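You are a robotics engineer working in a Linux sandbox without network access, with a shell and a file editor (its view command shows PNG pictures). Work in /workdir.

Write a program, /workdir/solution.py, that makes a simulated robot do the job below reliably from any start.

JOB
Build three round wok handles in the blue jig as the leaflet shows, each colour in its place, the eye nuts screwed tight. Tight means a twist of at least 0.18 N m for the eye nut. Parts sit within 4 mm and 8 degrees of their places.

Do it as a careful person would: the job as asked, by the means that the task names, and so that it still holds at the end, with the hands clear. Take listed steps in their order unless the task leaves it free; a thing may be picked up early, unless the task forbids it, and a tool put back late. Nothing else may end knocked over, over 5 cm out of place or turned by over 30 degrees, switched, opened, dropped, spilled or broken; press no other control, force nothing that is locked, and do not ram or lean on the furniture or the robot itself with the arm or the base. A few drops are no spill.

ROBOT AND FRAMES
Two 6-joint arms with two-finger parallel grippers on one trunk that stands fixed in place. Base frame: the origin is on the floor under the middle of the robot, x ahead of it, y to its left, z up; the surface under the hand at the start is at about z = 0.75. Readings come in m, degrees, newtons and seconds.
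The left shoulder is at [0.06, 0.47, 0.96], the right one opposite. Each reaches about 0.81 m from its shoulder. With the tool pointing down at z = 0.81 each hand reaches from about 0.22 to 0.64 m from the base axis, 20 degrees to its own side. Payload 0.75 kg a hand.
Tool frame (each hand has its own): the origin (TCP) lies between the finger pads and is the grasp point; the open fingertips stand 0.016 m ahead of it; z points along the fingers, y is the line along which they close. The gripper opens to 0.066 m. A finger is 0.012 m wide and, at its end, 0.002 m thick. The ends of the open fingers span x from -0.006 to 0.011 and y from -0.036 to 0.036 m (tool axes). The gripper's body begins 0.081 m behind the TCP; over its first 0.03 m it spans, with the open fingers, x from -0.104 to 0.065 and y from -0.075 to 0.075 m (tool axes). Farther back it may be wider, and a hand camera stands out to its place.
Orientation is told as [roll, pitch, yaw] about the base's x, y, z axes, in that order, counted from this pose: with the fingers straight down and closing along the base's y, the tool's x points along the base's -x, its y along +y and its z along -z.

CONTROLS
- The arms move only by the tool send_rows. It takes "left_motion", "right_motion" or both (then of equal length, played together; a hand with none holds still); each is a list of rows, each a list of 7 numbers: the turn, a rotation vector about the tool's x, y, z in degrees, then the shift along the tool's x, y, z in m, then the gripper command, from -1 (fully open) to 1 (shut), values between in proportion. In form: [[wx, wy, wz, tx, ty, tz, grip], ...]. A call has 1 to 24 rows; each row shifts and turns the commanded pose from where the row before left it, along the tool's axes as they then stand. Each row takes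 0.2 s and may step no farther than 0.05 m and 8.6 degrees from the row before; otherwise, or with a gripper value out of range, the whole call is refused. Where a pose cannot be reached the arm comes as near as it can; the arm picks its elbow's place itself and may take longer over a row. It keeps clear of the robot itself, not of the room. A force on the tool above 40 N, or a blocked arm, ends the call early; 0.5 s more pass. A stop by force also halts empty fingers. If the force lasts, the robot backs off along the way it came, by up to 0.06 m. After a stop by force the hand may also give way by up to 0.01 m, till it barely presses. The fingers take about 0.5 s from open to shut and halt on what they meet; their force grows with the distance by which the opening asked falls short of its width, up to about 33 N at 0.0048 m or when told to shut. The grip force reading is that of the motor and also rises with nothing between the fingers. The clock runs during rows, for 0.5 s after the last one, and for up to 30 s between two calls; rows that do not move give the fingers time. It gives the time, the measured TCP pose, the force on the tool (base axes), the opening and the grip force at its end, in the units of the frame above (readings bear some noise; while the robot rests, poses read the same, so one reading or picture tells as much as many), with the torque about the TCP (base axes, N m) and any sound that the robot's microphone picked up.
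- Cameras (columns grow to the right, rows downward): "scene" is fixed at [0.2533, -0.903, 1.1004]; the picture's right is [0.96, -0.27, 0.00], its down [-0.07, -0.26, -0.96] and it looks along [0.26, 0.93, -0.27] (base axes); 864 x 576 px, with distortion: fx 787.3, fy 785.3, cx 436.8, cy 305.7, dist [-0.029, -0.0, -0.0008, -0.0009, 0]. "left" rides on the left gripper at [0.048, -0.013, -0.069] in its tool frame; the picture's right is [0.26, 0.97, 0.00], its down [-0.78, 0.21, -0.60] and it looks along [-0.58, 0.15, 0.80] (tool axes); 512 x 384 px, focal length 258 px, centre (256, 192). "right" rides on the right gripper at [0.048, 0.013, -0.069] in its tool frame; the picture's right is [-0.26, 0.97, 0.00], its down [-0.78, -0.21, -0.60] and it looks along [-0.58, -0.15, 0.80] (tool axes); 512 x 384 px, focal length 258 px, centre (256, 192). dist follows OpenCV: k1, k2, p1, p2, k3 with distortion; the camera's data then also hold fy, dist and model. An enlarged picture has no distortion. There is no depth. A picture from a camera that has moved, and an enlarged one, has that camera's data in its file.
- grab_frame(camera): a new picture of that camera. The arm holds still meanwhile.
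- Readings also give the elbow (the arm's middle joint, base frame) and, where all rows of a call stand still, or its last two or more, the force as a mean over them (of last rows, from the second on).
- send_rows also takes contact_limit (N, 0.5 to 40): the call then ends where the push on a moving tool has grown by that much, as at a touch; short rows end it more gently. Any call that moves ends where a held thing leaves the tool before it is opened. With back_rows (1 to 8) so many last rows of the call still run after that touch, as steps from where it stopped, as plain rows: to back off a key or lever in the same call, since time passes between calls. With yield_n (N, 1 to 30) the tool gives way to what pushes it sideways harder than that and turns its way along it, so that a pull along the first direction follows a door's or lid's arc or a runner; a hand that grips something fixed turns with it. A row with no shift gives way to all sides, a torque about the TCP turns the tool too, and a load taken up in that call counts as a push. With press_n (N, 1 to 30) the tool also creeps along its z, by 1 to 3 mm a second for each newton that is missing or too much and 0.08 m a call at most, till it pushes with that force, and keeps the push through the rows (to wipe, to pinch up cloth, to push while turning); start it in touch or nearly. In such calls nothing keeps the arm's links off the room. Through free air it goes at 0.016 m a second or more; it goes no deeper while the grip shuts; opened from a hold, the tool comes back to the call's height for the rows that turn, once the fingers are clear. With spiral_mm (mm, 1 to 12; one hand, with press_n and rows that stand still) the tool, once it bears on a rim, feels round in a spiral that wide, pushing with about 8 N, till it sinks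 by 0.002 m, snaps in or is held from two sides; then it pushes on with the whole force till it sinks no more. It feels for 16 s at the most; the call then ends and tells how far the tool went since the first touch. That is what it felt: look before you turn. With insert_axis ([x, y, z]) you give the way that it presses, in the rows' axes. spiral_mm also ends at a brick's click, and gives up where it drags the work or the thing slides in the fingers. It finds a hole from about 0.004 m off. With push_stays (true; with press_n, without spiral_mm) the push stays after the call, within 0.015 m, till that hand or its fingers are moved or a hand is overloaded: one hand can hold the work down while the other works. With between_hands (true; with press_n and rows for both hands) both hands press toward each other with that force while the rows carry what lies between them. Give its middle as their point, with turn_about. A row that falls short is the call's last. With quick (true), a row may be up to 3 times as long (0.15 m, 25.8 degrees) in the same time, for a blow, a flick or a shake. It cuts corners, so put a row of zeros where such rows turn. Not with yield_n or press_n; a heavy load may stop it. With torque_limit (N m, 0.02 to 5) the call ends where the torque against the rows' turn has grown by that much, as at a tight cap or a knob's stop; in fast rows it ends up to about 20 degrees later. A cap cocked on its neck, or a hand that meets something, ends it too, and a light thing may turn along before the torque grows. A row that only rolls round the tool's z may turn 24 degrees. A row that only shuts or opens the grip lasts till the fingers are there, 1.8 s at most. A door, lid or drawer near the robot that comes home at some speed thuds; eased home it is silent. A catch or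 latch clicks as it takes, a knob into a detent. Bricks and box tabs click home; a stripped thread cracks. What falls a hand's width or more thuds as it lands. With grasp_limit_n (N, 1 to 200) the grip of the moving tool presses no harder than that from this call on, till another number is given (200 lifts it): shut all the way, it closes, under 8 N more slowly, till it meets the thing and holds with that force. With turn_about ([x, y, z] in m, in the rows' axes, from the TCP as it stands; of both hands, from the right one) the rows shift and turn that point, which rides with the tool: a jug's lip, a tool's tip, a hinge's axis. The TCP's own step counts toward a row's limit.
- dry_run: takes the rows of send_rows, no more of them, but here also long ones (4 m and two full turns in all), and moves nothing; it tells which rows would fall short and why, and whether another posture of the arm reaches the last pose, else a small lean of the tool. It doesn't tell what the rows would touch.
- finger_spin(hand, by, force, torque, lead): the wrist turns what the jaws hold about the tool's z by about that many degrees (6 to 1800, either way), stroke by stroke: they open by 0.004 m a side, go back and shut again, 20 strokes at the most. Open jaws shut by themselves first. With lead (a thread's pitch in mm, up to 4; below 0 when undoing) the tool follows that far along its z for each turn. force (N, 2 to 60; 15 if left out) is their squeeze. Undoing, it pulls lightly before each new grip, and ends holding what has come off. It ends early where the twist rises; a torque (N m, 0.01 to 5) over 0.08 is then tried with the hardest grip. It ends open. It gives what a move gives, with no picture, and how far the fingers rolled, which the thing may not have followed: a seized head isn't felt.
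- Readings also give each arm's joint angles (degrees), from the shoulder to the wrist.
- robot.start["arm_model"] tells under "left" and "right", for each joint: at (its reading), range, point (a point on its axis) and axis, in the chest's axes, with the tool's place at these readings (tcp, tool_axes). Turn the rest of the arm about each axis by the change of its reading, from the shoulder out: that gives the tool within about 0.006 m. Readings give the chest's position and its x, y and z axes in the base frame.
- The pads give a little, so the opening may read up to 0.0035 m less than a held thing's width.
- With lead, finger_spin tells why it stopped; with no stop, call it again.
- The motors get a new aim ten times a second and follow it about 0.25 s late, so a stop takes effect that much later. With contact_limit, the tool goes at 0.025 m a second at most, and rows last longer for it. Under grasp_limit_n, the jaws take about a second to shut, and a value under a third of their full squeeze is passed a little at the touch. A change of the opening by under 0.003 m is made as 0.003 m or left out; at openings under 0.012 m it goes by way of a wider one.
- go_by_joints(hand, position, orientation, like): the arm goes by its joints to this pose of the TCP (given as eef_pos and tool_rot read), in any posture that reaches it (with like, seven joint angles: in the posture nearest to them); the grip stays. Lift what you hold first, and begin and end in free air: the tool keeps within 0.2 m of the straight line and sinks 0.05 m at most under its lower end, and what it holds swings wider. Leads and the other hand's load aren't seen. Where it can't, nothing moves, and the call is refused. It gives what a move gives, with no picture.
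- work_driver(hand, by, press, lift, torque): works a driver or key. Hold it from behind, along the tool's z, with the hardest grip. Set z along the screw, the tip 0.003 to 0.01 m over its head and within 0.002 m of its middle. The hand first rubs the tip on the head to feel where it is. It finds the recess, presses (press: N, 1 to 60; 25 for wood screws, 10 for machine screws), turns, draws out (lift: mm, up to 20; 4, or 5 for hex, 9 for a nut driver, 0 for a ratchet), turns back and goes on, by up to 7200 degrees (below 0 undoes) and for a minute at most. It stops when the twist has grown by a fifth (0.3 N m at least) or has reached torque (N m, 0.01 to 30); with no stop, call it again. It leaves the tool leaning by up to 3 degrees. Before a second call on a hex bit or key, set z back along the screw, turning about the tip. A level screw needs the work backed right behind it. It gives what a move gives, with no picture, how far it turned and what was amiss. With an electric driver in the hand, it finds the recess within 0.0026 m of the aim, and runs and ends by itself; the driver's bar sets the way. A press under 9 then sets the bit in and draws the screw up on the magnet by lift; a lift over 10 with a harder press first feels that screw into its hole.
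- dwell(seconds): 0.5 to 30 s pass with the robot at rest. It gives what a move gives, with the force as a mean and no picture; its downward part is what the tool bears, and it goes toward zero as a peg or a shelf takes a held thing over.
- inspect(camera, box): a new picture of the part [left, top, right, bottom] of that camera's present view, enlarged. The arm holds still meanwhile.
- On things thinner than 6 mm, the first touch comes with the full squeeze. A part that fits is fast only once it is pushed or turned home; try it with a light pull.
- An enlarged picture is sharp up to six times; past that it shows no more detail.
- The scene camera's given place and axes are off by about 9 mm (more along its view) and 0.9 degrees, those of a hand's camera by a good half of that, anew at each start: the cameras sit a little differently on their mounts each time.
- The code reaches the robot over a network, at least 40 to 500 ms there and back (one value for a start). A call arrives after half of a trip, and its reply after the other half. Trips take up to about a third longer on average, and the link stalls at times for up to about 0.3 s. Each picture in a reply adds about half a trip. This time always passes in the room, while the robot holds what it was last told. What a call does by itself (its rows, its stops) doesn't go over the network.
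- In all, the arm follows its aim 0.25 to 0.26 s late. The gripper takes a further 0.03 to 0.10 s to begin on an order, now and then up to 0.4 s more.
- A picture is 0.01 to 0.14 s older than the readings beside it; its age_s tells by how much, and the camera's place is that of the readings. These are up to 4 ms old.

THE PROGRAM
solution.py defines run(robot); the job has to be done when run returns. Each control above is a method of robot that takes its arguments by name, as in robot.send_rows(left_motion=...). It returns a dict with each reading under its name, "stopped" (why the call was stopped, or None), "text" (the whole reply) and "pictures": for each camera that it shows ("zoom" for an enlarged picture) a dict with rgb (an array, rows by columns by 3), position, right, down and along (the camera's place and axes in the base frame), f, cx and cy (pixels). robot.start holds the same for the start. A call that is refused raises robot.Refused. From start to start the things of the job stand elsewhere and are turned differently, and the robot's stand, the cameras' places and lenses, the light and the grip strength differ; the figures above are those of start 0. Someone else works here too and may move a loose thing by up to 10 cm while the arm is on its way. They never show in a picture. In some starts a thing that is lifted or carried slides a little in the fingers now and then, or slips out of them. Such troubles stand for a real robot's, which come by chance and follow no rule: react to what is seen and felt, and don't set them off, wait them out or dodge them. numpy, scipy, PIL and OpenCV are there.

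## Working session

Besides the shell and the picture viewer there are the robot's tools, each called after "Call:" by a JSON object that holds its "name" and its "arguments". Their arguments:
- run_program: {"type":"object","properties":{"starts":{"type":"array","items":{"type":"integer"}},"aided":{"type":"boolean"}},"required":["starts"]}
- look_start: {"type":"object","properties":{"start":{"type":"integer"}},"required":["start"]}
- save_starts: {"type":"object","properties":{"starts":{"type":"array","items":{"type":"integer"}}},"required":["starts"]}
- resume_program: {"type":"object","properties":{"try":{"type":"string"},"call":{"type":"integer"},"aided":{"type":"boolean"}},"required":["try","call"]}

Start 0 reads:
clock: 0.0
left_eef_pos: [0.3202, 0.1509, 1.0517]
left_tool_rot: [0.5, 0.4, 0.0]
left_wrist_force: [0.0, 0.1, -0.7]
left_moment: [0.03, -0.01, 0.01]
left_gripper_width: 0.066
left_grasp_force: 0.0
left_joint angles: [50.8, 10.7, 0.0, 77.8, 0.1, 92.2, 50.7]
left_elbow: [0.1319, 0.3808, 1.2441]
right_eef_pos: [0.3217, -0.148, 1.0067]
right_tool_rot: [-0.4, 0.3, 0.1]
right_wrist_force: [0.3, -0.2, -0.6]
right_moment: [-0.01, -0.01, 0.01]
right_gripper_width: 0.066
right_grasp_force: 0.0
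right_joint angles: [50.9, 11.6, 0.0, 85.2, 0.0, 83.7, 50.7]
right_elbow: [0.135, -0.378, 1.242]
chest position: [-0.0, -0.0002, 0.9602]
chest axes: [[1.0, 0.0, 0.0], [0.0, 1.0, 0.0], [0.0, 0.0, 1.0]]
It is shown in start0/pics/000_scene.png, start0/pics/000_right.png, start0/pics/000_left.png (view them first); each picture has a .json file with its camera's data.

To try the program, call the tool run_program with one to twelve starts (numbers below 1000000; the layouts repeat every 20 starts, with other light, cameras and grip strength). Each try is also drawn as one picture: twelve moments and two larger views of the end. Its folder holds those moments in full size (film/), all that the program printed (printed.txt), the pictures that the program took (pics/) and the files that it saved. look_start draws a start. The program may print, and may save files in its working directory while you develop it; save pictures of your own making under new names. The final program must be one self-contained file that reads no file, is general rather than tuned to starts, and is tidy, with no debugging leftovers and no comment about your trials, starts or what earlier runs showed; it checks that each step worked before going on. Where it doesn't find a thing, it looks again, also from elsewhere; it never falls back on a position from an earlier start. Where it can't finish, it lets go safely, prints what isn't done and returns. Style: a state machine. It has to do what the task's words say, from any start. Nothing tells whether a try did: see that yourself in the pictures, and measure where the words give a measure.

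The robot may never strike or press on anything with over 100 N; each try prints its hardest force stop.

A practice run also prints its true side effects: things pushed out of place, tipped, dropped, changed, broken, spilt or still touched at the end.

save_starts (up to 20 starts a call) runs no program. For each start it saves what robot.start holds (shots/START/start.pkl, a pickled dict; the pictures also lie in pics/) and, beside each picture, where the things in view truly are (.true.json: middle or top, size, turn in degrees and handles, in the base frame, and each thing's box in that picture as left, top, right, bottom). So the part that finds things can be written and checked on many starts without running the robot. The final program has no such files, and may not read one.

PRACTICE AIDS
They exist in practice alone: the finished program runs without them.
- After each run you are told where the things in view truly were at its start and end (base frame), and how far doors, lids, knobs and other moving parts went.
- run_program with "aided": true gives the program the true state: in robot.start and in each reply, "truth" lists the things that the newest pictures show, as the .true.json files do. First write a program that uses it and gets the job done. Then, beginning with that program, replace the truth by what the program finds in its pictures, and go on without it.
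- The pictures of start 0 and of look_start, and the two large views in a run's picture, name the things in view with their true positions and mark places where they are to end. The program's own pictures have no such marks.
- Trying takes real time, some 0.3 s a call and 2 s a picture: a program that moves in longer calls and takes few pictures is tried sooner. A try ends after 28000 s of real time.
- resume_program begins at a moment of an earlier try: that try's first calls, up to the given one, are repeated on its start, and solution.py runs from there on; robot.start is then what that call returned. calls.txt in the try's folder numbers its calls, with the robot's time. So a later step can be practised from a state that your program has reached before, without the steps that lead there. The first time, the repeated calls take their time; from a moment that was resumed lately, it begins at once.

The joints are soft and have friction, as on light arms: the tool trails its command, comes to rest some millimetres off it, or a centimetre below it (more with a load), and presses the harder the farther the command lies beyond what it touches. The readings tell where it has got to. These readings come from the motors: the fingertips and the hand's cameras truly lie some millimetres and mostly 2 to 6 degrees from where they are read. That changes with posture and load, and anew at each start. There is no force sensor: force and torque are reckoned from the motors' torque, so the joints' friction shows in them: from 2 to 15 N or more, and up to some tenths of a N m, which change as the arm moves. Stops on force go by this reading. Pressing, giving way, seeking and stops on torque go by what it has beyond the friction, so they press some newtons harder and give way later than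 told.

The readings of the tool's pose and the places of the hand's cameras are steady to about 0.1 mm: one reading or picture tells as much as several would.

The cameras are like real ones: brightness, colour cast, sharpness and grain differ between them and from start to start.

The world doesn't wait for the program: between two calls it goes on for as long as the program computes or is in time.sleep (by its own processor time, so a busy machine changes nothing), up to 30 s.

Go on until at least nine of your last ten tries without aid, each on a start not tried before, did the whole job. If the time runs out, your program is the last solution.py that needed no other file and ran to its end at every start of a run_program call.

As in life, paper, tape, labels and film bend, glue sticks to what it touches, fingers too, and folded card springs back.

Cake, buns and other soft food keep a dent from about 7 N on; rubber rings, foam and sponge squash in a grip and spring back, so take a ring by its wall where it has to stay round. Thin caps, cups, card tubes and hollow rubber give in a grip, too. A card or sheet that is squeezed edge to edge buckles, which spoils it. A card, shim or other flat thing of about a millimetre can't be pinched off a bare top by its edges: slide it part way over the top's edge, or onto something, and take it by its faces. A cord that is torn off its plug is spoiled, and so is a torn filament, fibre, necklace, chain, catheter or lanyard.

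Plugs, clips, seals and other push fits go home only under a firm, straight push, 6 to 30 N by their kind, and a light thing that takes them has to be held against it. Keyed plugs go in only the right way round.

```bash
cd /workdir; ls -laR . | head -50; nproc; free -g; python3 -c "import numpy, scipy, cv2, PIL; print(numpy.__version__, scipy.__version__, cv2.__version__, PIL.__version__)"; python3 --version; pip list 2>/dev/null
```

```text
.:
total 16
drwxr-xr-x  4 agent agent 4096 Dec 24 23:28 .
drwxr-xr-x 22 root  root  4096 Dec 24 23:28 ..
drwxr-xr-x  2 agent agent 4096 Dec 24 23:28 pics
drwxr-xr-x  3 agent agent 4096 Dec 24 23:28 start0

./pics:
total 8
drwxr-xr-x 2 agent agent 4096 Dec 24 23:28 .
drwxr-xr-x 4 agent agent 4096 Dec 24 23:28 ..

./start0:
total 12
drwxr-xr-x 3 agent agent 4096 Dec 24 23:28 .
drwxr-xr-x 4 agent agent 4096 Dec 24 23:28 ..
drwxr-xr-x 2 agent agent 4096 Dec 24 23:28 pics

./start0/pics:
total 1168
drwxr-xr-x 2 agent agent   4096 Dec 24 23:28 .
drwxr-xr-x 3 agent agent   4096 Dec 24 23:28 ..
-rw-r--r-- 1 agent agent    196 Jan  1  1970 000_left.json
-rw-r--r-- 1 agent agent 274023 Jan  1  1970 000_left.png
-rw-r--r-- 1 agent agent    201 Jan  1  1970 000_right.json
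-rw-r--r-- 1 agent agent 230502 Jan  1  1970 000_right.png
-rw-r--r-- 1 agent agent    274 Jan  1  1970 000_scene.json
-rw-r--r-- 1 agent agent 666796 Jan  1  1970 000_scene.png
2
               total        used        free      shared  buff/cache   available
Mem:               3           0           3           0           0           3
Swap:              0           0           0
2.3.5 1.16.1 4.12.0 12.3.0
Python 3.13.15
```

View /workdir/start0/pics/000_scene.png

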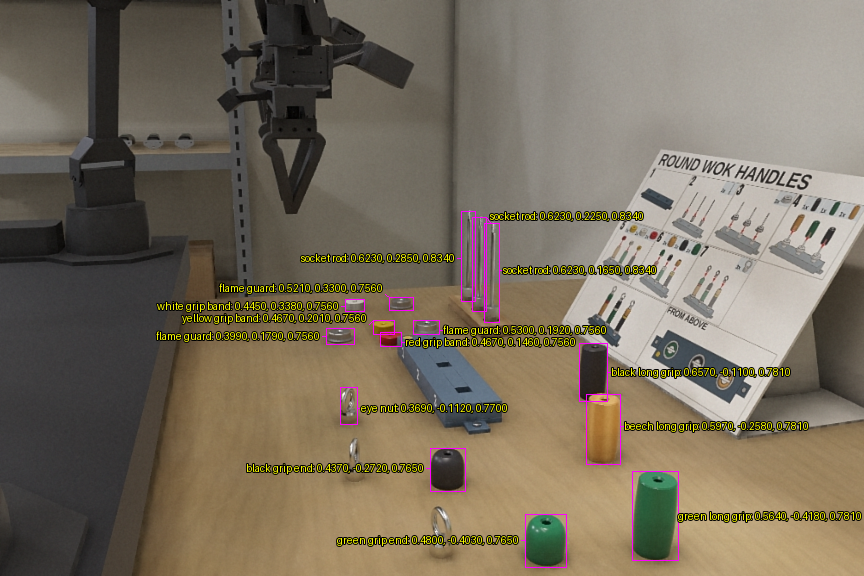

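View /workdir/start0/pics/000_right.png

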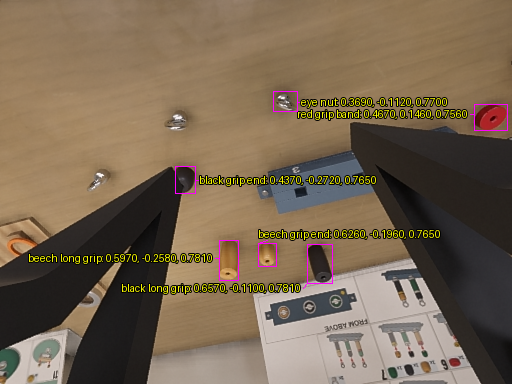

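View /workdir/start0/pics/000_left.png

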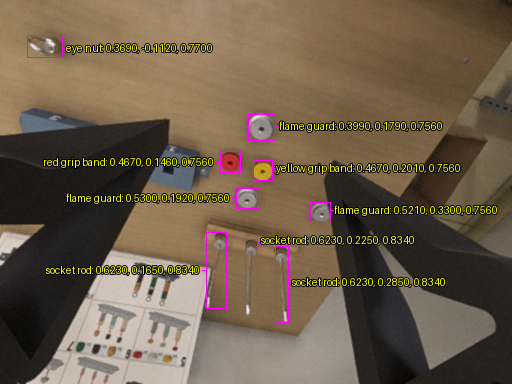

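Call:
{"name": "save_starts", "arguments": {"starts": [0,1,2,3,4,5,6,7,8,9,10,11,12,13,14,15,16,17,18,19]}}

```text
shots/0: start.pkl, pics/000_scene.true.json, pics/000_right.true.json, pics/000_left.true.json
shots/1: start.pkl, pics/000_scene.true.json, pics/000_right.true.json, pics/000_left.true.json
shots/2: start.pkl, pics/000_scene.true.json, pics/000_right.true.json, pics/000_left.true.json
shots/3: start.pkl, pics/000_scene.true.json, pics/000_right.true.json, pics/000_left.true.json
shots/4: start.pkl, pics/000_scene.true.json, pics/000_right.true.json, pics/000_left.true.json
shots/5: start.pkl, pics/000_scene.true.json, pics/000_right.true.json, pics/000_left.true.json
shots/6: start.pkl, pics/000_scene.true.json, pics/000_right.true.json, pics/000_left.true.json
shots/7: start.pkl, pics/000_scene.true.json, pics/000_right.true.json, pics/000_left.true.json
shots/8: start.pkl, pics/000_scene.true.json, pics/000_right.true.json, pics/000_left.true.json
shots/9: start.pkl, pics/000_scene.true.json, pics/000_right.true.json, pics/000_left.true.json
shots/10: start.pkl, pics/000_scene.true.json, pics/000_right.true.json, pics/000_left.true.json
shots/11: start.pkl, pics/000_scene.true.json, pics/000_right.true.json, pics/000_left.true.json
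shots/12: start.pkl, pics/000_scene.true.json, pics/000_right.true.json, pics/000_left.true.json
shots/13: start.pkl, pics/000_scene.true.json, pics/000_right.true.json, pics/000_left.true.json
shots/14: start.pkl, pics/000_scene.true.json, pics/000_right.true.json, pics/000_left.true.json
shots/15: start.pkl, pics/000_scene.true.json, pics/000_right.true.json, pics/000_left.true.json
shots/16: start.pkl, pics/000_scene.true.json, pics/000_right.true.json, pics/000_left.true.json
shots/17: start.pkl, pics/000_scene.true.json, pics/000_right.true.json, pics/000_left.true.json
shots/18: start.pkl, pics/000_scene.true.json, pics/000_right.true.json, pics/000_left.true.json
shots/19: start.pkl, pics/000_scene.true.json, pics/000_right.true.json, pics/000_left.true.json
```

```bash
cd /workdir; cat start0/pics/*.json; ls -R shots | head -40; which gcc g++ cc; python3 -c "import numba" ; python3 -c "import matplotlib"; python3 -c "import torch"; python3 -c "import sklearn"; python3 -c "import skimage"; python3 -c "import mujoco"
```

```text
{"position": [0.2731, 0.1369, 1.1209], "right": [-0.2565, 0.9665, 0.0104], "down": [0.7805, 0.2008, 0.592], "along": [0.5701, 0.1599, -0.8059], "f": 258.4, "cx": 256.0, "cy": 192.0, "age_s": 0.02}{"position": [0.2754, -0.1337, 1.0765], "right": [0.2531, 0.9674, -0.0078], "down": [0.7799, -0.1992, 0.5933], "along": [0.5724, -0.1563, -0.8049], "f": 258.4, "cx": 256.0, "cy": 192.0, "age_s": 0.023}{"position": [0.2533, -0.903, 1.1004], "right": [0.9622, -0.2724, 0.0], "down": [-0.0733, -0.259, -0.9631], "along": [0.2624, 0.9267, -0.2691], "f": 787.3, "cx": 436.8, "cy": 305.7, "fy": 785.3, "dist": [-0.029, -0.0, -0.0008, -0.0009, 0], "model": "radial", "age_s": 0.038}shots:
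0
1
10
11
12
13
14
15
16
17
18
19
2
3
4
5
6
7
8
9

shots/0:
pics
start.pkl

shots/0/pics:
000_left.json
000_left.png
000_left.true.json
000_right.json
000_right.png
000_right.true.json
000_scene.json
000_scene.png
000_scene.true.json

shots/1:
pics
start.pklwhich: no gcc in (/usr/local/sbin:/usr/local/bin:/usr/sbin:/usr/bin:/sbin:/bin)
which: no g++ in (/usr/local/sbin:/usr/local/bin:/usr/sbin:/usr/bin:/sbin:/bin)
which: no cc in (/usr/local/sbin:/usr/local/bin:/usr/sbin:/usr/bin:/sbin:/bin)
Traceback (most recent call last):
  File "<string>", line 1, in <module>
    import numba
ModuleNotFoundError: No module named 'numba'
Traceback (most recent call last):
  File "<string>", line 1, in <module>
    import matplotlib
ModuleNotFoundError: No module named 'matplotlib'
Traceback (most recent call last):
  File "<string>", line 1, in <module>
    import torch
ModuleNotFoundError: No module named 'torch'
Traceback (most recent call last):
  File "<string>", line 1, in <module>
    import sklearn
ModuleNotFoundError: No module named 'sklearn'
Traceback (most recent call last):
  File "<string>", line 1, in <module>
    import skimage
ModuleNotFoundError: No module named 'skimage'
```

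```bash
cd /workdir; python3 -c "
import pickle, numpy as np, json
s=pickle.load(open('shots/0/start.pkl','rb'))
for k,v in s.items():
    if k=='pictures':
        for c,p in v.items():
            print(c,{kk:(vv.shape if kk=='rgb' else vv) for kk,vv in p.items()})
    else: print(k, repr(v))
"; cat shots/0/pics/*.true.json
```

```text
stopped None
text 'clock: 0.0\nleft_eef_pos: [0.3202, 0.1509, 1.0517]\nleft_tool_rot: [0.5, 0.4, 0.0]\nleft_wrist_force: [0.0, 0.1, -0.7]\nleft_moment: [0.03, -0.01, 0.01]\nleft_gripper_width: 0.066\nleft_grasp_force: 0.0\nleft_joint angles: [50.8, 10.7, 0.0, 77.8, 0.1, 92.2, 50.7]\nleft_elbow: [0.1319, 0.3808, 1.2441]\nright_eef_pos: [0.3217, -0.148, 1.0067]\nright_tool_rot: [-0.4, 0.3, 0.1]\nright_wrist_force: [0.3, -0.2, -0.6]\nright_moment: [-0.01, -0.01, 0.01]\nright_gripper_width: 0.066\nright_grasp_force: 0.0\nright_joint angles: [50.9, 11.6, 0.0, 85.2, 0.0, 83.7, 50.7]\nright_elbow: [0.135, -0.378, 1.242]\nchest position: [-0.0, -0.0002, 0.9602]\nchest axes: [[1.0, 0.0, 0.0], [0.0, 1.0, 0.0], [0.0, 0.0, 1.0]]'
clock 0.0
left_eef_pos [0.3202, 0.1509, 1.0517]
left_tool_rot [0.5, 0.4, 0.0]
left_wrist_force [0.0, 0.1, -0.7]
left_moment [0.03, -0.01, 0.01]
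left_gripper_width 0.066
left_grasp_force 0.0
left_joint angles [50.8, 10.7, 0.0, 77.8, 0.1, 92.2, 50.7]
left_elbow [0.1319, 0.3808, 1.2441]
right_eef_pos [0.3217, -0.148, 1.0067]
right_tool_rot [-0.4, 0.3, 0.1]
right_wrist_force [0.3, -0.2, -0.6]
right_moment [-0.01, -0.01, 0.01]
right_gripper_width 0.066
right_grasp_force 0.0
right_joint angles [50.9, 11.6, 0.0, 85.2, 0.0, 83.7, 50.7]
right_elbow [0.135, -0.378, 1.242]
chest position [-0.0, -0.0002, 0.9602]
chest axes [[1.0, 0.0, 0.0], [0.0, 1.0, 0.0], [0.0, 0.0, 1.0]]
scene {'position': array([ 0.2533, -0.903 ,  1.1004]), 'right': array([ 0.9622, -0.2724,  0.    ]), 'down': array([-0.0733, -0.259 , -0.9631]), 'along': array([ 0.2624,  0.9267, -0.2691]), 'f': 787.3, 'cx': 436.8, 'cy': 305.7, 'fy': 785.3, 'dist': array([-0.029 , -0.    , -0.0008, -0.0009,  0.    ]), 'model': 'radial', 'age_s': 0.038, 'rgb': (576, 864, 3)}
right {'position': array([ 0.2754, -0.1337,  1.0765]), 'right': array([ 0.2531,  0.9674, -0.0078]), 'down': array([ 0.7799, -0.1992,  0.5933]), 'along': array([ 0.5724, -0.1563, -0.8049]), 'f': 258.4, 'cx': 256.0, 'cy': 192.0, 'age_s': 0.023, 'rgb': (384, 512, 3)}
left {'position': array([0.2731, 0.1369, 1.1209]), 'right': array([-0.2565,  0.9665,  0.0104]), 'down': array([0.7805, 0.2008, 0.592 ]), 'along': array([ 0.5701,  0.1599, -0.8059]), 'f': 258.4, 'cx': 256.0, 'cy': 192.0, 'age_s': 0.02, 'rgb': (384, 512, 3)}
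arm_model {'left': {'at': [50.78, 10.74, 0.0, 77.76, 0.05, 92.18, 50.71], 'range': [[-175.0, 175.0], [-104.0, 70.0], [0.0, 0.0], [2.0, 178.0], [-175.0, 175.0], [-105.0, 126.0], [-175.0, 175.0]], 'point': [[0.06, 0.47, -0.048], [0.06, 0.47, 0.0], [0.06, 0.47, 0.0], [0.1324, 0.3813, 0.2836], [0.2588, 0.2265, 0.2889], [0.322, 0.149, 0.2915], [0.3211, 0.1499, 0.1867]], 'axis': [[0.0, 0.0, -1.0], [0.7747, 0.6323, 0.0], [0.0, 0.0, 0.0], [0.7747, 0.6323, 0.0], [-0.6321, 0.7744, -0.0261], [0.7747, 0.6323, -0.0009], [0.0083, -0.0087, 0.9999]], 'slides': [False, False, False, False, False, False, False], 'tcp': [0.3204, 0.1508, 0.0917], 'tool_axes': [[-1.0, 0.0004, 0.0075], [0.0005, 1.0, 0.0087], [-0.0075, 0.0087, -0.9999]]}, 'right': {'at': [50.87, 11.63, 0.0, 85.16, 0.04, 83.72, 50.7], 'range': [[-175.0, 175.0], [-104.0, 70.0], [0.0, 0.0], [2.0, 178.0], [-175.0, 175.0], [-105.0, 126.0], [-175.0, 175.0]], 'point': [[0.06, -0.47, -0.0481], [0.06, -0.47, 0.0], [0.06, -0.47, 0.0], [0.135, -0.3778, 0.2818], [0.2603, -0.2238, 0.2582], [0.323, -0.1468, 0.2464], [0.3223, -0.1474, 0.1417]], 'axis': [[0.0, 0.0, 1.0], [-0.7757, 0.6311, 0.0], [0.0, 0.0, 0.0], [-0.7757, 0.6311, 0.0], [0.6267, 0.7703, -0.1181], [-0.7757, 0.6312, 0.0008], [-0.0062, -0.0064, -1.0]], 'slides': [False, False, False, False, False, False, False], 'tcp': [0.3218, -0.148, 0.0467], 'tool_axes': [[-1.0, -0.002, 0.0054], [-0.002, 1.0, -0.0064], [-0.0054, -0.0064, -1.0]]}}
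{"time_s": 0.0, "things": [{"name": "socket rod", "centre": [0.623, 0.285, 0.834], "size": [0.022, 0.022, 0.16], "yaw": -90.0, "tilt": 0, "foot_top_z": [0.754, 0.914], "box": [275, 246, 288, 322]}, {"name": "flame guard", "centre": [0.521, 0.33, 0.756], "size": [0.04, 0.038, 0.012], "yaw": -104.0, "tilt": 0, "foot_top_z": [0.75, 0.762], "box": [310, 202, 330, 221]}, {"name": "beech long grip", "centre": [0.597, -0.258, 0.781], "size": [0.032, 0.03, 0.062], "yaw": -105.0, "tilt": 0, "foot_top_z": [0.75, 0.812]}, {"name": "red grip band", "centre": [0.467, 0.146, 0.756], "size": [0.032, 0.03, 0.012], "yaw": -98.0, "tilt": 0, "foot_top_z": [0.75, 0.762], "box": [220, 151, 240, 172]}, {"name": "green grip end", "centre": [0.48, -0.403, 0.765], "size": [0.032, 0.03, 0.03], "yaw": -107.0, "tilt": 0, "foot_top_z": [0.75, 0.78]}, {"name": "socket rod", "centre": [0.623, 0.225, 0.834], "size": [0.022, 0.022, 0.16], "yaw": -90.0, "tilt": 0, "foot_top_z": [0.754, 0.914], "box": [245, 239, 257, 315]}, {"name": "flame guard", "centre": [0.399, 0.179, 0.756], "size": [0.04, 0.038, 0.012], "yaw": -61.0, "tilt": 0, "foot_top_z": [0.75, 0.762], "box": [248, 114, 275, 140]}, {"name": "green long grip", "centre": [0.564, -0.418, 0.781], "size": [0.032, 0.03, 0.062], "yaw": -58.0, "tilt": 0, "foot_top_z": [0.75, 0.812]}, {"name": "white grip band", "centre": [0.445, 0.338, 0.756], "size": [0.032, 0.03, 0.012], "yaw": -80.0, "tilt": 0, "foot_top_z": [0.75, 0.762]}, {"name": "black grip end", "centre": [0.437, -0.272, 0.765], "size": [0.032, 0.03, 0.03], "yaw": -103.0, "tilt": 0, "foot_top_z": [0.75, 0.78]}, {"name": "socket rod", "centre": [0.623, 0.165, 0.834], "size": [0.022, 0.022, 0.16], "yaw": -90.0, "tilt": 0, "foot_top_z": [0.754, 0.914], "box": [206, 232, 226, 308]}, {"name": "flame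 guard", "centre": [0.53, 0.192, 0.756], "size": [0.04, 0.038, 0.012], "yaw": -102.0, "tilt": 0, "foot_top_z": [0.75, 0.762], "box": [236, 188, 259, 208]}, {"name": "black long grip", "centre": [0.657, -0.11, 0.781], "size": [0.032, 0.03, 0.062], "yaw": -70.0, "tilt": 0, "foot_top_z": [0.75, 0.812]}, {"name": "yellow grip band", "centre": [0.467, 0.201, 0.756], "size": [0.032, 0.03, 0.012], "yaw": -92.0, "tilt": 0, "foot_top_z": [0.75, 0.762], "box": [253, 160, 272, 180]}, {"name": "beech grip end", "centre": [0.626, -0.196, 0.765], "size": [0.032, 0.03, 0.03], "yaw": -127.0, "tilt": 0, "foot_top_z": [0.75, 0.78]}, {"name": "eye nut", "centre": [0.369, -0.112, 0.77], "size": [0.032, 0.018, 0.04], "yaw": -124.0, "tilt": 0, "foot_top_z": [0.75, 0.79], "box": [27, 35, 62, 57]}]}{"time_s": 0.0, "things": [{"name": "socket rod", "centre": [0.623, 0.285, 0.834], "size": [0.022, 0.022, 0.16], "yaw": -90.0, "tilt": 0, "foot_top_z": [0.754, 0.914]}, {"name": "flame guard", "centre": [0.521, 0.33, 0.756], "size": [0.04, 0.038, 0.012], "yaw": -104.0, "tilt": 0, "foot_top_z": [0.75, 0.762]}, {"name": "beech long grip", "centre": [0.597, -0.258, 0.781], "size": [0.032, 0.03, 0.062], "yaw": -105.0, "tilt": 0, "foot_top_z": [0.75, 0.812], "box": [219, 240, 238, 280]}, {"name": "red grip band", "centre": [0.467, 0.146, 0.756], "size": [0.032, 0.03, 0.012], "yaw": -98.0, "tilt": 0, "foot_top_z": [0.75, 0.762], "box": [474, 104, 507, 130]}, {"name": "green grip end", "centre": [0.48, -0.403, 0.765], "size": [0.032, 0.03, 0.03], "yaw": -107.0, "tilt": 0, "foot_top_z": [0.75, 0.78]}, {"name": "socket rod", "centre": [0.623, 0.225, 0.834], "size": [0.022, 0.022, 0.16], "yaw": -90.0, "tilt": 0, "foot_top_z": [0.754, 0.914]}, {"name": "flame guard", "centre": [0.399, 0.179, 0.756], "size": [0.04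, 0.038, 0.012], "yaw": -61.0, "tilt": 0, "foot_top_z": [0.75, 0.762]}, {"name": "green long grip", "centre": [0.564, -0.418, 0.781], "size": [0.032, 0.03, 0.062], "yaw": -58.0, "tilt": 0, "foot_top_z": [0.75, 0.812]}, {"name": "white grip band", "centre": [0.445, 0.338, 0.756], "size": [0.032, 0.03, 0.012], "yaw": -80.0, "tilt": 0, "foot_top_z": [0.75, 0.762]}, {"name": "black grip end", "centre": [0.437, -0.272, 0.765], "size": [0.032, 0.03, 0.03], "yaw": -103.0, "tilt": 0, "foot_top_z": [0.75, 0.78], "box": [175, 166, 195, 193]}, {"name": "socket rod", "centre": [0.623, 0.165, 0.834], "size": [0.022, 0.022, 0.16], "yaw": -90.0, "tilt": 0, "foot_top_z": [0.754, 0.914]}, {"name": "flame guard", "centre": [0.53, 0.192, 0.756], "size": [0.04, 0.038, 0.012], "yaw": -102.0, "tilt": 0, "foot_top_z": [0.75, 0.762]}, {"name": "black long grip", "centre": [0.657, -0.11, 0.781], "size": [0.032, 0.03, 0.062], "yaw": -70.0, "tilt": 0, "foot_top_z": [0.75, 0.812], "box": [307, 244, 332, 283]}, {"name": "yellow grip band", "centre": [0.467, 0.201, 0.756], "size": [0.032, 0.03, 0.012], "yaw": -92.0, "tilt": 0, "foot_top_z": [0.75, 0.762]}, {"name": "beech grip end", "centre": [0.626, -0.196, 0.765], "size": [0.032, 0.03, 0.03], "yaw": -127.0, "tilt": 0, "foot_top_z": [0.75, 0.78], "box": [258, 243, 276, 266]}, {"name": "eye nut", "centre": [0.369, -0.112, 0.77], "size": [0.032, 0.018, 0.04], "yaw": -124.0, "tilt": 0, "foot_top_z": [0.75, 0.79], "box": [273, 91, 297, 111]}]}{"time_s": 0.0, "things": [{"name": "socket rod", "centre": [0.623, 0.285, 0.834], "size": [0.022, 0.022, 0.16], "yaw": -90.0, "tilt": 0, "foot_top_z": [0.754, 0.914], "box": [461, 211, 475, 301]}, {"name": "flame guard", "centre": [0.521, 0.33, 0.756], "size": [0.04, 0.038, 0.012], "yaw": -104.0, "tilt": 0, "foot_top_z":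 [0.75, 0.762], "box": [389, 297, 413, 310]}, {"name": "beech long grip", "centre": [0.597, -0.258, 0.781], "size": [0.032, 0.03, 0.062], "yaw": -105.0, "tilt": 0, "foot_top_z": [0.75, 0.812], "box": [586, 394, 620, 464]}, {"name": "red grip band", "centre": [0.467, 0.146, 0.756], "size": [0.032, 0.03, 0.012], "yaw": -98.0, "tilt": 0, "foot_top_z": [0.75, 0.762], "box": [380, 332, 401, 346]}, {"name": "green grip end", "centre": [0.48, -0.403, 0.765], "size": [0.032, 0.03, 0.03], "yaw": -107.0, "tilt": 0, "foot_top_z": [0.75, 0.78], "box": [525, 514, 566, 567]}, {"name": "socket rod", "centre": [0.623, 0.225, 0.834], "size": [0.022, 0.022, 0.16], "yaw": -90.0, "tilt": 0, "foot_top_z": [0.754, 0.914], "box": [472, 217, 486, 311]}, {"name": "flame guard", "centre": [0.399, 0.179, 0.756], "size": [0.04, 0.038, 0.012], "yaw": -61.0, "tilt": 0, "foot_top_z": [0.75, 0.762], "box": [326, 328, 354, 344]}, {"name": "green long grip", "centre": [0.564, -0.418, 0.781], "size": [0.032, 0.03, 0.062], "yaw": -58.0, "tilt": 0, "foot_top_z": [0.75, 0.812], "box": [632, 471, 678, 560]}, {"name": "white grip band", "centre": [0.445, 0.338, 0.756], "size": [0.032, 0.03, 0.012], "yaw": -80.0, "tilt": 0, "foot_top_z": [0.75, 0.762], "box": [345, 299, 364, 311]}, {"name": "black grip end", "centre": [0.437, -0.272, 0.765], "size": [0.032, 0.03, 0.03], "yaw": -103.0, "tilt": 0, "foot_top_z": [0.75, 0.78], "box": [430, 448, 465, 491]}, {"name": "socket rod", "centre": [0.623, 0.165, 0.834], "size": [0.022, 0.022, 0.16], "yaw": -90.0, "tilt": 0, "foot_top_z": [0.754, 0.914], "box": [484, 223, 499, 322]}, {"name": "flame guard", "centre": [0.53, 0.192, 0.756], "size": [0.04, 0.038, 0.012], "yaw": -102.0, "tilt": 0, "foot_top_z": [0.75, 0.762], "box": [413, 320, 439, 334]}, {"name": "black long grip",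 "centre": [0.657, -0.11, 0.781], "size": [0.032, 0.03, 0.062], "yaw": -70.0, "tilt": 0, "foot_top_z": [0.75, 0.812], "box": [579, 343, 607, 401]}, {"name": "yellow grip band", "centre": [0.467, 0.201, 0.756], "size": [0.032, 0.03, 0.012], "yaw": -92.0, "tilt": 0, "foot_top_z": [0.75, 0.762], "box": [373, 320, 394, 334]}, {"name": "beech grip end", "centre": [0.626, -0.196, 0.765], "size": [0.032, 0.03, 0.03], "yaw": -127.0, "tilt": 0, "foot_top_z": [0.75, 0.78]}, {"name": "eye nut", "centre": [0.369, -0.112, 0.77], "size": [0.032, 0.018, 0.04], "yaw": -124.0, "tilt": 0, "foot_top_z": [0.75, 0.79], "box": [340, 387, 357, 424]}]}
```

View /workdir/shots/0/pics/000_scene.png

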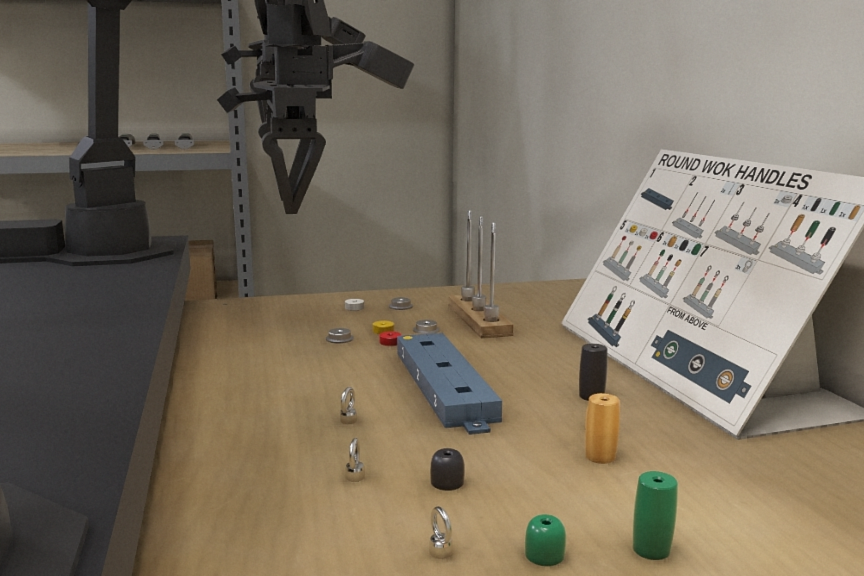

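```bash
cd /workdir; mkdir -p v; python3 -c "
import cv2, numpy as np
for b in range(5):
    ims=[cv2.imread(f'shots/{i}/pics/000_scene.png') for i in range(b*4,b*4+4)]
    for i,im in enumerate(ims): cv2.putText(im,str(b*4+i),(10,30),0,1,(0,255,255),2)
    cv2.imwrite(f'v/scenes{b}.png',np.vstack([np.hstack(ims[:2]),np.hstack(ims[2:])]))
"
python3 -c "
import json
for i in range(20):
    d={}
    for c in ['scene','left','right']:
        for t in json.load(open(f'/workdir/shots/{i}/pics/000_{c}.true.json'))['things']:
            d[(t['name'],tuple(t['centre']))]=t
    print(i, len(d), '; '.join(f\"{k[0].replace('grip ','').replace(' grip','')} {k[1][0]:.2f},{k[1][1]:.2f}\" for k in sorted(d)))
"
```

```text
0 16 beech end 0.63,-0.20; beech long 0.60,-0.26; black end 0.44,-0.27; black long 0.66,-0.11; eye nut 0.37,-0.11; flame guard 0.40,0.18; flame guard 0.52,0.33; flame guard 0.53,0.19; green end 0.48,-0.40; green long 0.56,-0.42; red band 0.47,0.15; socket rod 0.62,0.17; socket rod 0.62,0.23; socket rod 0.62,0.28; white band 0.45,0.34; yellow band 0.47,0.20
1 16 beech end 0.54,-0.21; beech long 0.65,-0.30; black end 0.49,-0.31; black long 0.62,-0.15; eye nut 0.41,-0.21; flame guard 0.52,0.33; flame guard 0.54,0.22; flame guard 0.58,0.04; green end 0.60,-0.22; green long 0.51,-0.41; red band 0.37,0.03; socket rod 0.62,0.17; socket rod 0.62,0.23; socket rod 0.62,0.28; white band 0.34,0.31; yellow band 0.39,0.19
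2 16 beech end 0.43,-0.11; beech long 0.60,-0.30; black end 0.54,-0.30; black long 0.63,-0.20; eye nut 0.36,-0.18; flame guard 0.54,0.26; flame guard 0.55,0.34; flame guard 0.60,0.05; green end 0.41,-0.39; green long 0.63,-0.40; red band 0.35,0.06; socket rod 0.62,0.17; socket rod 0.62,0.23; socket rod 0.62,0.28; white band 0.47,0.29; yellow band 0.44,0.14
3 16 beech end 0.41,-0.25; beech long 0.62,-0.27; black end 0.56,-0.33; black long 0.59,-0.15; eye nut 0.33,-0.20; flame guard 0.42,0.09; flame guard 0.53,0.22; flame guard 0.54,0.29; green end 0.63,-0.34; green long 0.55,-0.41; red band 0.34,0.03; socket rod 0.62,0.17; socket rod 0.62,0.23; socket rod 0.62,0.28; white band 0.33,0.27; yellow band 0.46,0.19
4 16 beech end 0.59,-0.09; beech long 0.60,-0.28; black end 0.55,-0.29; black long 0.64,-0.17; eye nut 0.48,-0.24; flame guard 0.53,0.22; flame guard 0.56,0.34; flame guard 0.58,0.09; green end 0.54,-0.36; green long 0.72,-0.31; red band 0.35,0.08; socket rod 0.62,0.17; socket rod 0.62,0.23; socket rod 0.62,0.28; white band 0.40,0.16; yellow band 0.35,0.23
5 16 beech end 0.49,-0.24; beech long 0.59,-0.26; black end 0.46,-0.31; black long 0.64,-0.20; eye nut 0.38,-0.15; flame guard 0.40,0.14; flame guard 0.41,0.24; flame guard 0.54,0.24; green end 0.52,-0.37; green long 0.71,-0.32; red band 0.37,0.02; socket rod 0.62,0.17; socket rod 0.62,0.23; socket rod 0.62,0.28; white band 0.45,0.34; yellow band 0.54,0.16
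6 16 beech end 0.54,-0.26; beech long 0.67,-0.22; black end 0.47,-0.20; black long 0.62,-0.20; eye nut 0.38,-0.17; flame guard 0.42,0.10; flame guard 0.53,0.30; flame guard 0.54,0.19; green end 0.52,-0.41; green long 0.59,-0.39; red band 0.59,0.05; socket rod 0.62,0.17; socket rod 0.62,0.23; socket rod 0.62,0.28; white band 0.41,0.26; yellow band 0.42,0.18
7 16 beech end 0.54,-0.21; beech long 0.59,-0.21; black end 0.54,-0.27; black long 0.59,-0.14; eye nut 0.46,-0.22; flame guard 0.54,0.33; flame guard 0.55,0.26; flame guard 0.56,0.18; green end 0.42,-0.29; green long 0.71,-0.36; red band 0.43,0.10; socket rod 0.62,0.17; socket rod 0.62,0.23; socket rod 0.62,0.28; white band 0.40,0.20; yellow band 0.58,0.11
8 16 beech end 0.59,-0.14; beech long 0.74,-0.24; black end 0.60,-0.32; black long 0.62,-0.20; eye nut 0.35,-0.21; flame guard 0.53,0.32; flame guard 0.53,0.23; flame guard 0.65,0.10; green end 0.46,-0.34; green long 0.63,-0.38; red band 0.55,0.16; socket rod 0.62,0.17; socket rod 0.62,0.23; socket rod 0.62,0.28; white band 0.39,0.25; yellow band 0.42,0.20
9 16 beech end 0.56,-0.19; beech long 0.63,-0.30; black end 0.56,-0.32; black long 0.61,-0.11; eye nut 0.45,-0.22; flame guard 0.55,0.23; flame guard 0.55,0.32; flame guard 0.61,0.09; green end 0.54,-0.40; green long 0.67,-0.36; red band 0.37,0.05; socket rod 0.62,0.17; socket rod 0.62,0.23; socket rod 0.62,0.28; white band 0.41,0.25; yellow band 0.44,0.17
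10 16 beech end 0.59,-0.08; beech long 0.61,-0.34; black end 0.47,-0.21; black long 0.61,-0.21; eye nut 0.37,-0.14; flame guard 0.41,0.27; flame guard 0.55,0.24; flame guard 0.60,0.07; green end 0.47,-0.37; green long 0.69,-0.28; red band 0.42,0.15; socket rod 0.62,0.17; socket rod 0.62,0.23; socket rod 0.62,0.28; white band 0.47,0.27; yellow band 0.49,0.17
11 16 beech end 0.52,-0.22; beech long 0.67,-0.24; black end 0.46,-0.27; black long 0.58,-0.14; eye nut 0.41,-0.10; flame guard 0.52,0.28; flame guard 0.53,0.15; flame guard 0.53,0.22; green end 0.47,-0.38; green long 0.72,-0.30; red band 0.45,0.14; socket rod 0.62,0.17; socket rod 0.62,0.23; socket rod 0.62,0.28; white band 0.37,0.32; yellow band 0.39,0.17
12 16 beech end 0.60,-0.34; beech long 0.72,-0.34; black end 0.46,-0.38; black long 0.73,-0.25; eye nut 0.48,-0.30; flame guard 0.54,0.19; flame guard 0.55,0.12; flame guard 0.55,0.04; green end 0.60,-0.41; green long 0.63,-0.48; red band 0.57,-0.05; socket rod 0.62,0.07; socket rod 0.62,0.12; socket rod 0.62,0.18; white band 0.46,0.20; yellow band 0.42,-0.00
13 16 beech end 0.53,-0.25; beech long 0.59,-0.26; black end 0.61,-0.21; black long 0.58,-0.13; eye nut 0.41,-0.21; flame guard 0.52,0.34; flame guard 0.53,0.23; flame guard 0.58,0.10; green end 0.59,-0.36; green long 0.69,-0.33; red band 0.36,0.12; socket rod 0.62,0.17; socket rod 0.62,0.23; socket rod 0.62,0.28; white band 0.39,0.18; yellow band 0.46,0.16
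14 16 beech end 0.62,-0.21; beech long 0.60,-0.27; black end 0.50,-0.28; black long 0.59,-0.15; eye nut 0.43,-0.17; flame guard 0.55,0.31; flame guard 0.55,0.16; flame guard 0.57,0.09; green end 0.56,-0.38; green long 0.67,-0.33; red band 0.41,0.10; socket rod 0.62,0.17; socket rod 0.62,0.23; socket rod 0.62,0.28; white band 0.46,0.29; yellow band 0.47,0.17
15 16 beech end 0.54,-0.23; beech long 0.70,-0.27; black end 0.47,-0.29; black long 0.57,-0.12; eye nut 0.33,-0.17; flame guard 0.53,0.33; flame guard 0.55,0.26; flame guard 0.62,0.08; green end 0.51,-0.37; green long 0.60,-0.37; red band 0.42,0.17; socket rod 0.62,0.17; socket rod 0.62,0.23; socket rod 0.62,0.28; white band 0.35,0.27; yellow band 0.49,0.24
16 16 beech end 0.58,-0.08; beech long 0.64,-0.27; black end 0.46,-0.27; black long 0.65,-0.18; eye nut 0.43,-0.14; flame guard 0.54,0.31; flame guard 0.56,0.23; flame guard 0.62,0.06; green end 0.40,-0.30; green long 0.71,-0.29; red band 0.43,0.17; socket rod 0.62,0.17; socket rod 0.62,0.23; socket rod 0.62,0.28; white band 0.46,0.29; yellow band 0.51,0.14
17 16 beech end 0.50,-0.20; beech long 0.62,-0.27; black end 0.43,-0.21; black long 0.58,-0.16; eye nut 0.36,-0.15; flame guard 0.53,0.33; flame guard 0.54,0.26; flame guard 0.58,0.04; green end 0.48,-0.30; green long 0.55,-0.42; red band 0.44,0.15; socket rod 0.62,0.17; socket rod 0.62,0.23; socket rod 0.62,0.28; white band 0.46,0.30; yellow band 0.55,0.16
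18 16 beech end 0.54,-0.24; beech long 0.60,-0.23; black end 0.59,-0.28; black long 0.61,-0.14; eye nut 0.39,-0.10; flame guard 0.53,0.23; flame guard 0.53,0.14; flame guard 0.55,0.30; green end 0.44,-0.23; green long 0.66,-0.37; red band 0.35,0.16; socket rod 0.62,0.17; socket rod 0.62,0.23; socket rod 0.62,0.28; white band 0.34,0.31; yellow band 0.45,0.26
19 16 beech end 0.60,-0.17; beech long 0.65,-0.29; black end 0.54,-0.31; black long 0.59,-0.23; eye nut 0.39,-0.09; flame guard 0.51,0.17; flame guard 0.55,0.34; flame guard 0.55,0.23; green end 0.40,-0.36; green long 0.71,-0.30; red band 0.38,0.07; socket rod 0.62,0.17; socket rod 0.62,0.23; socket rod 0.62,0.28; white band 0.41,0.32; yellow band 0.49,0.27
```

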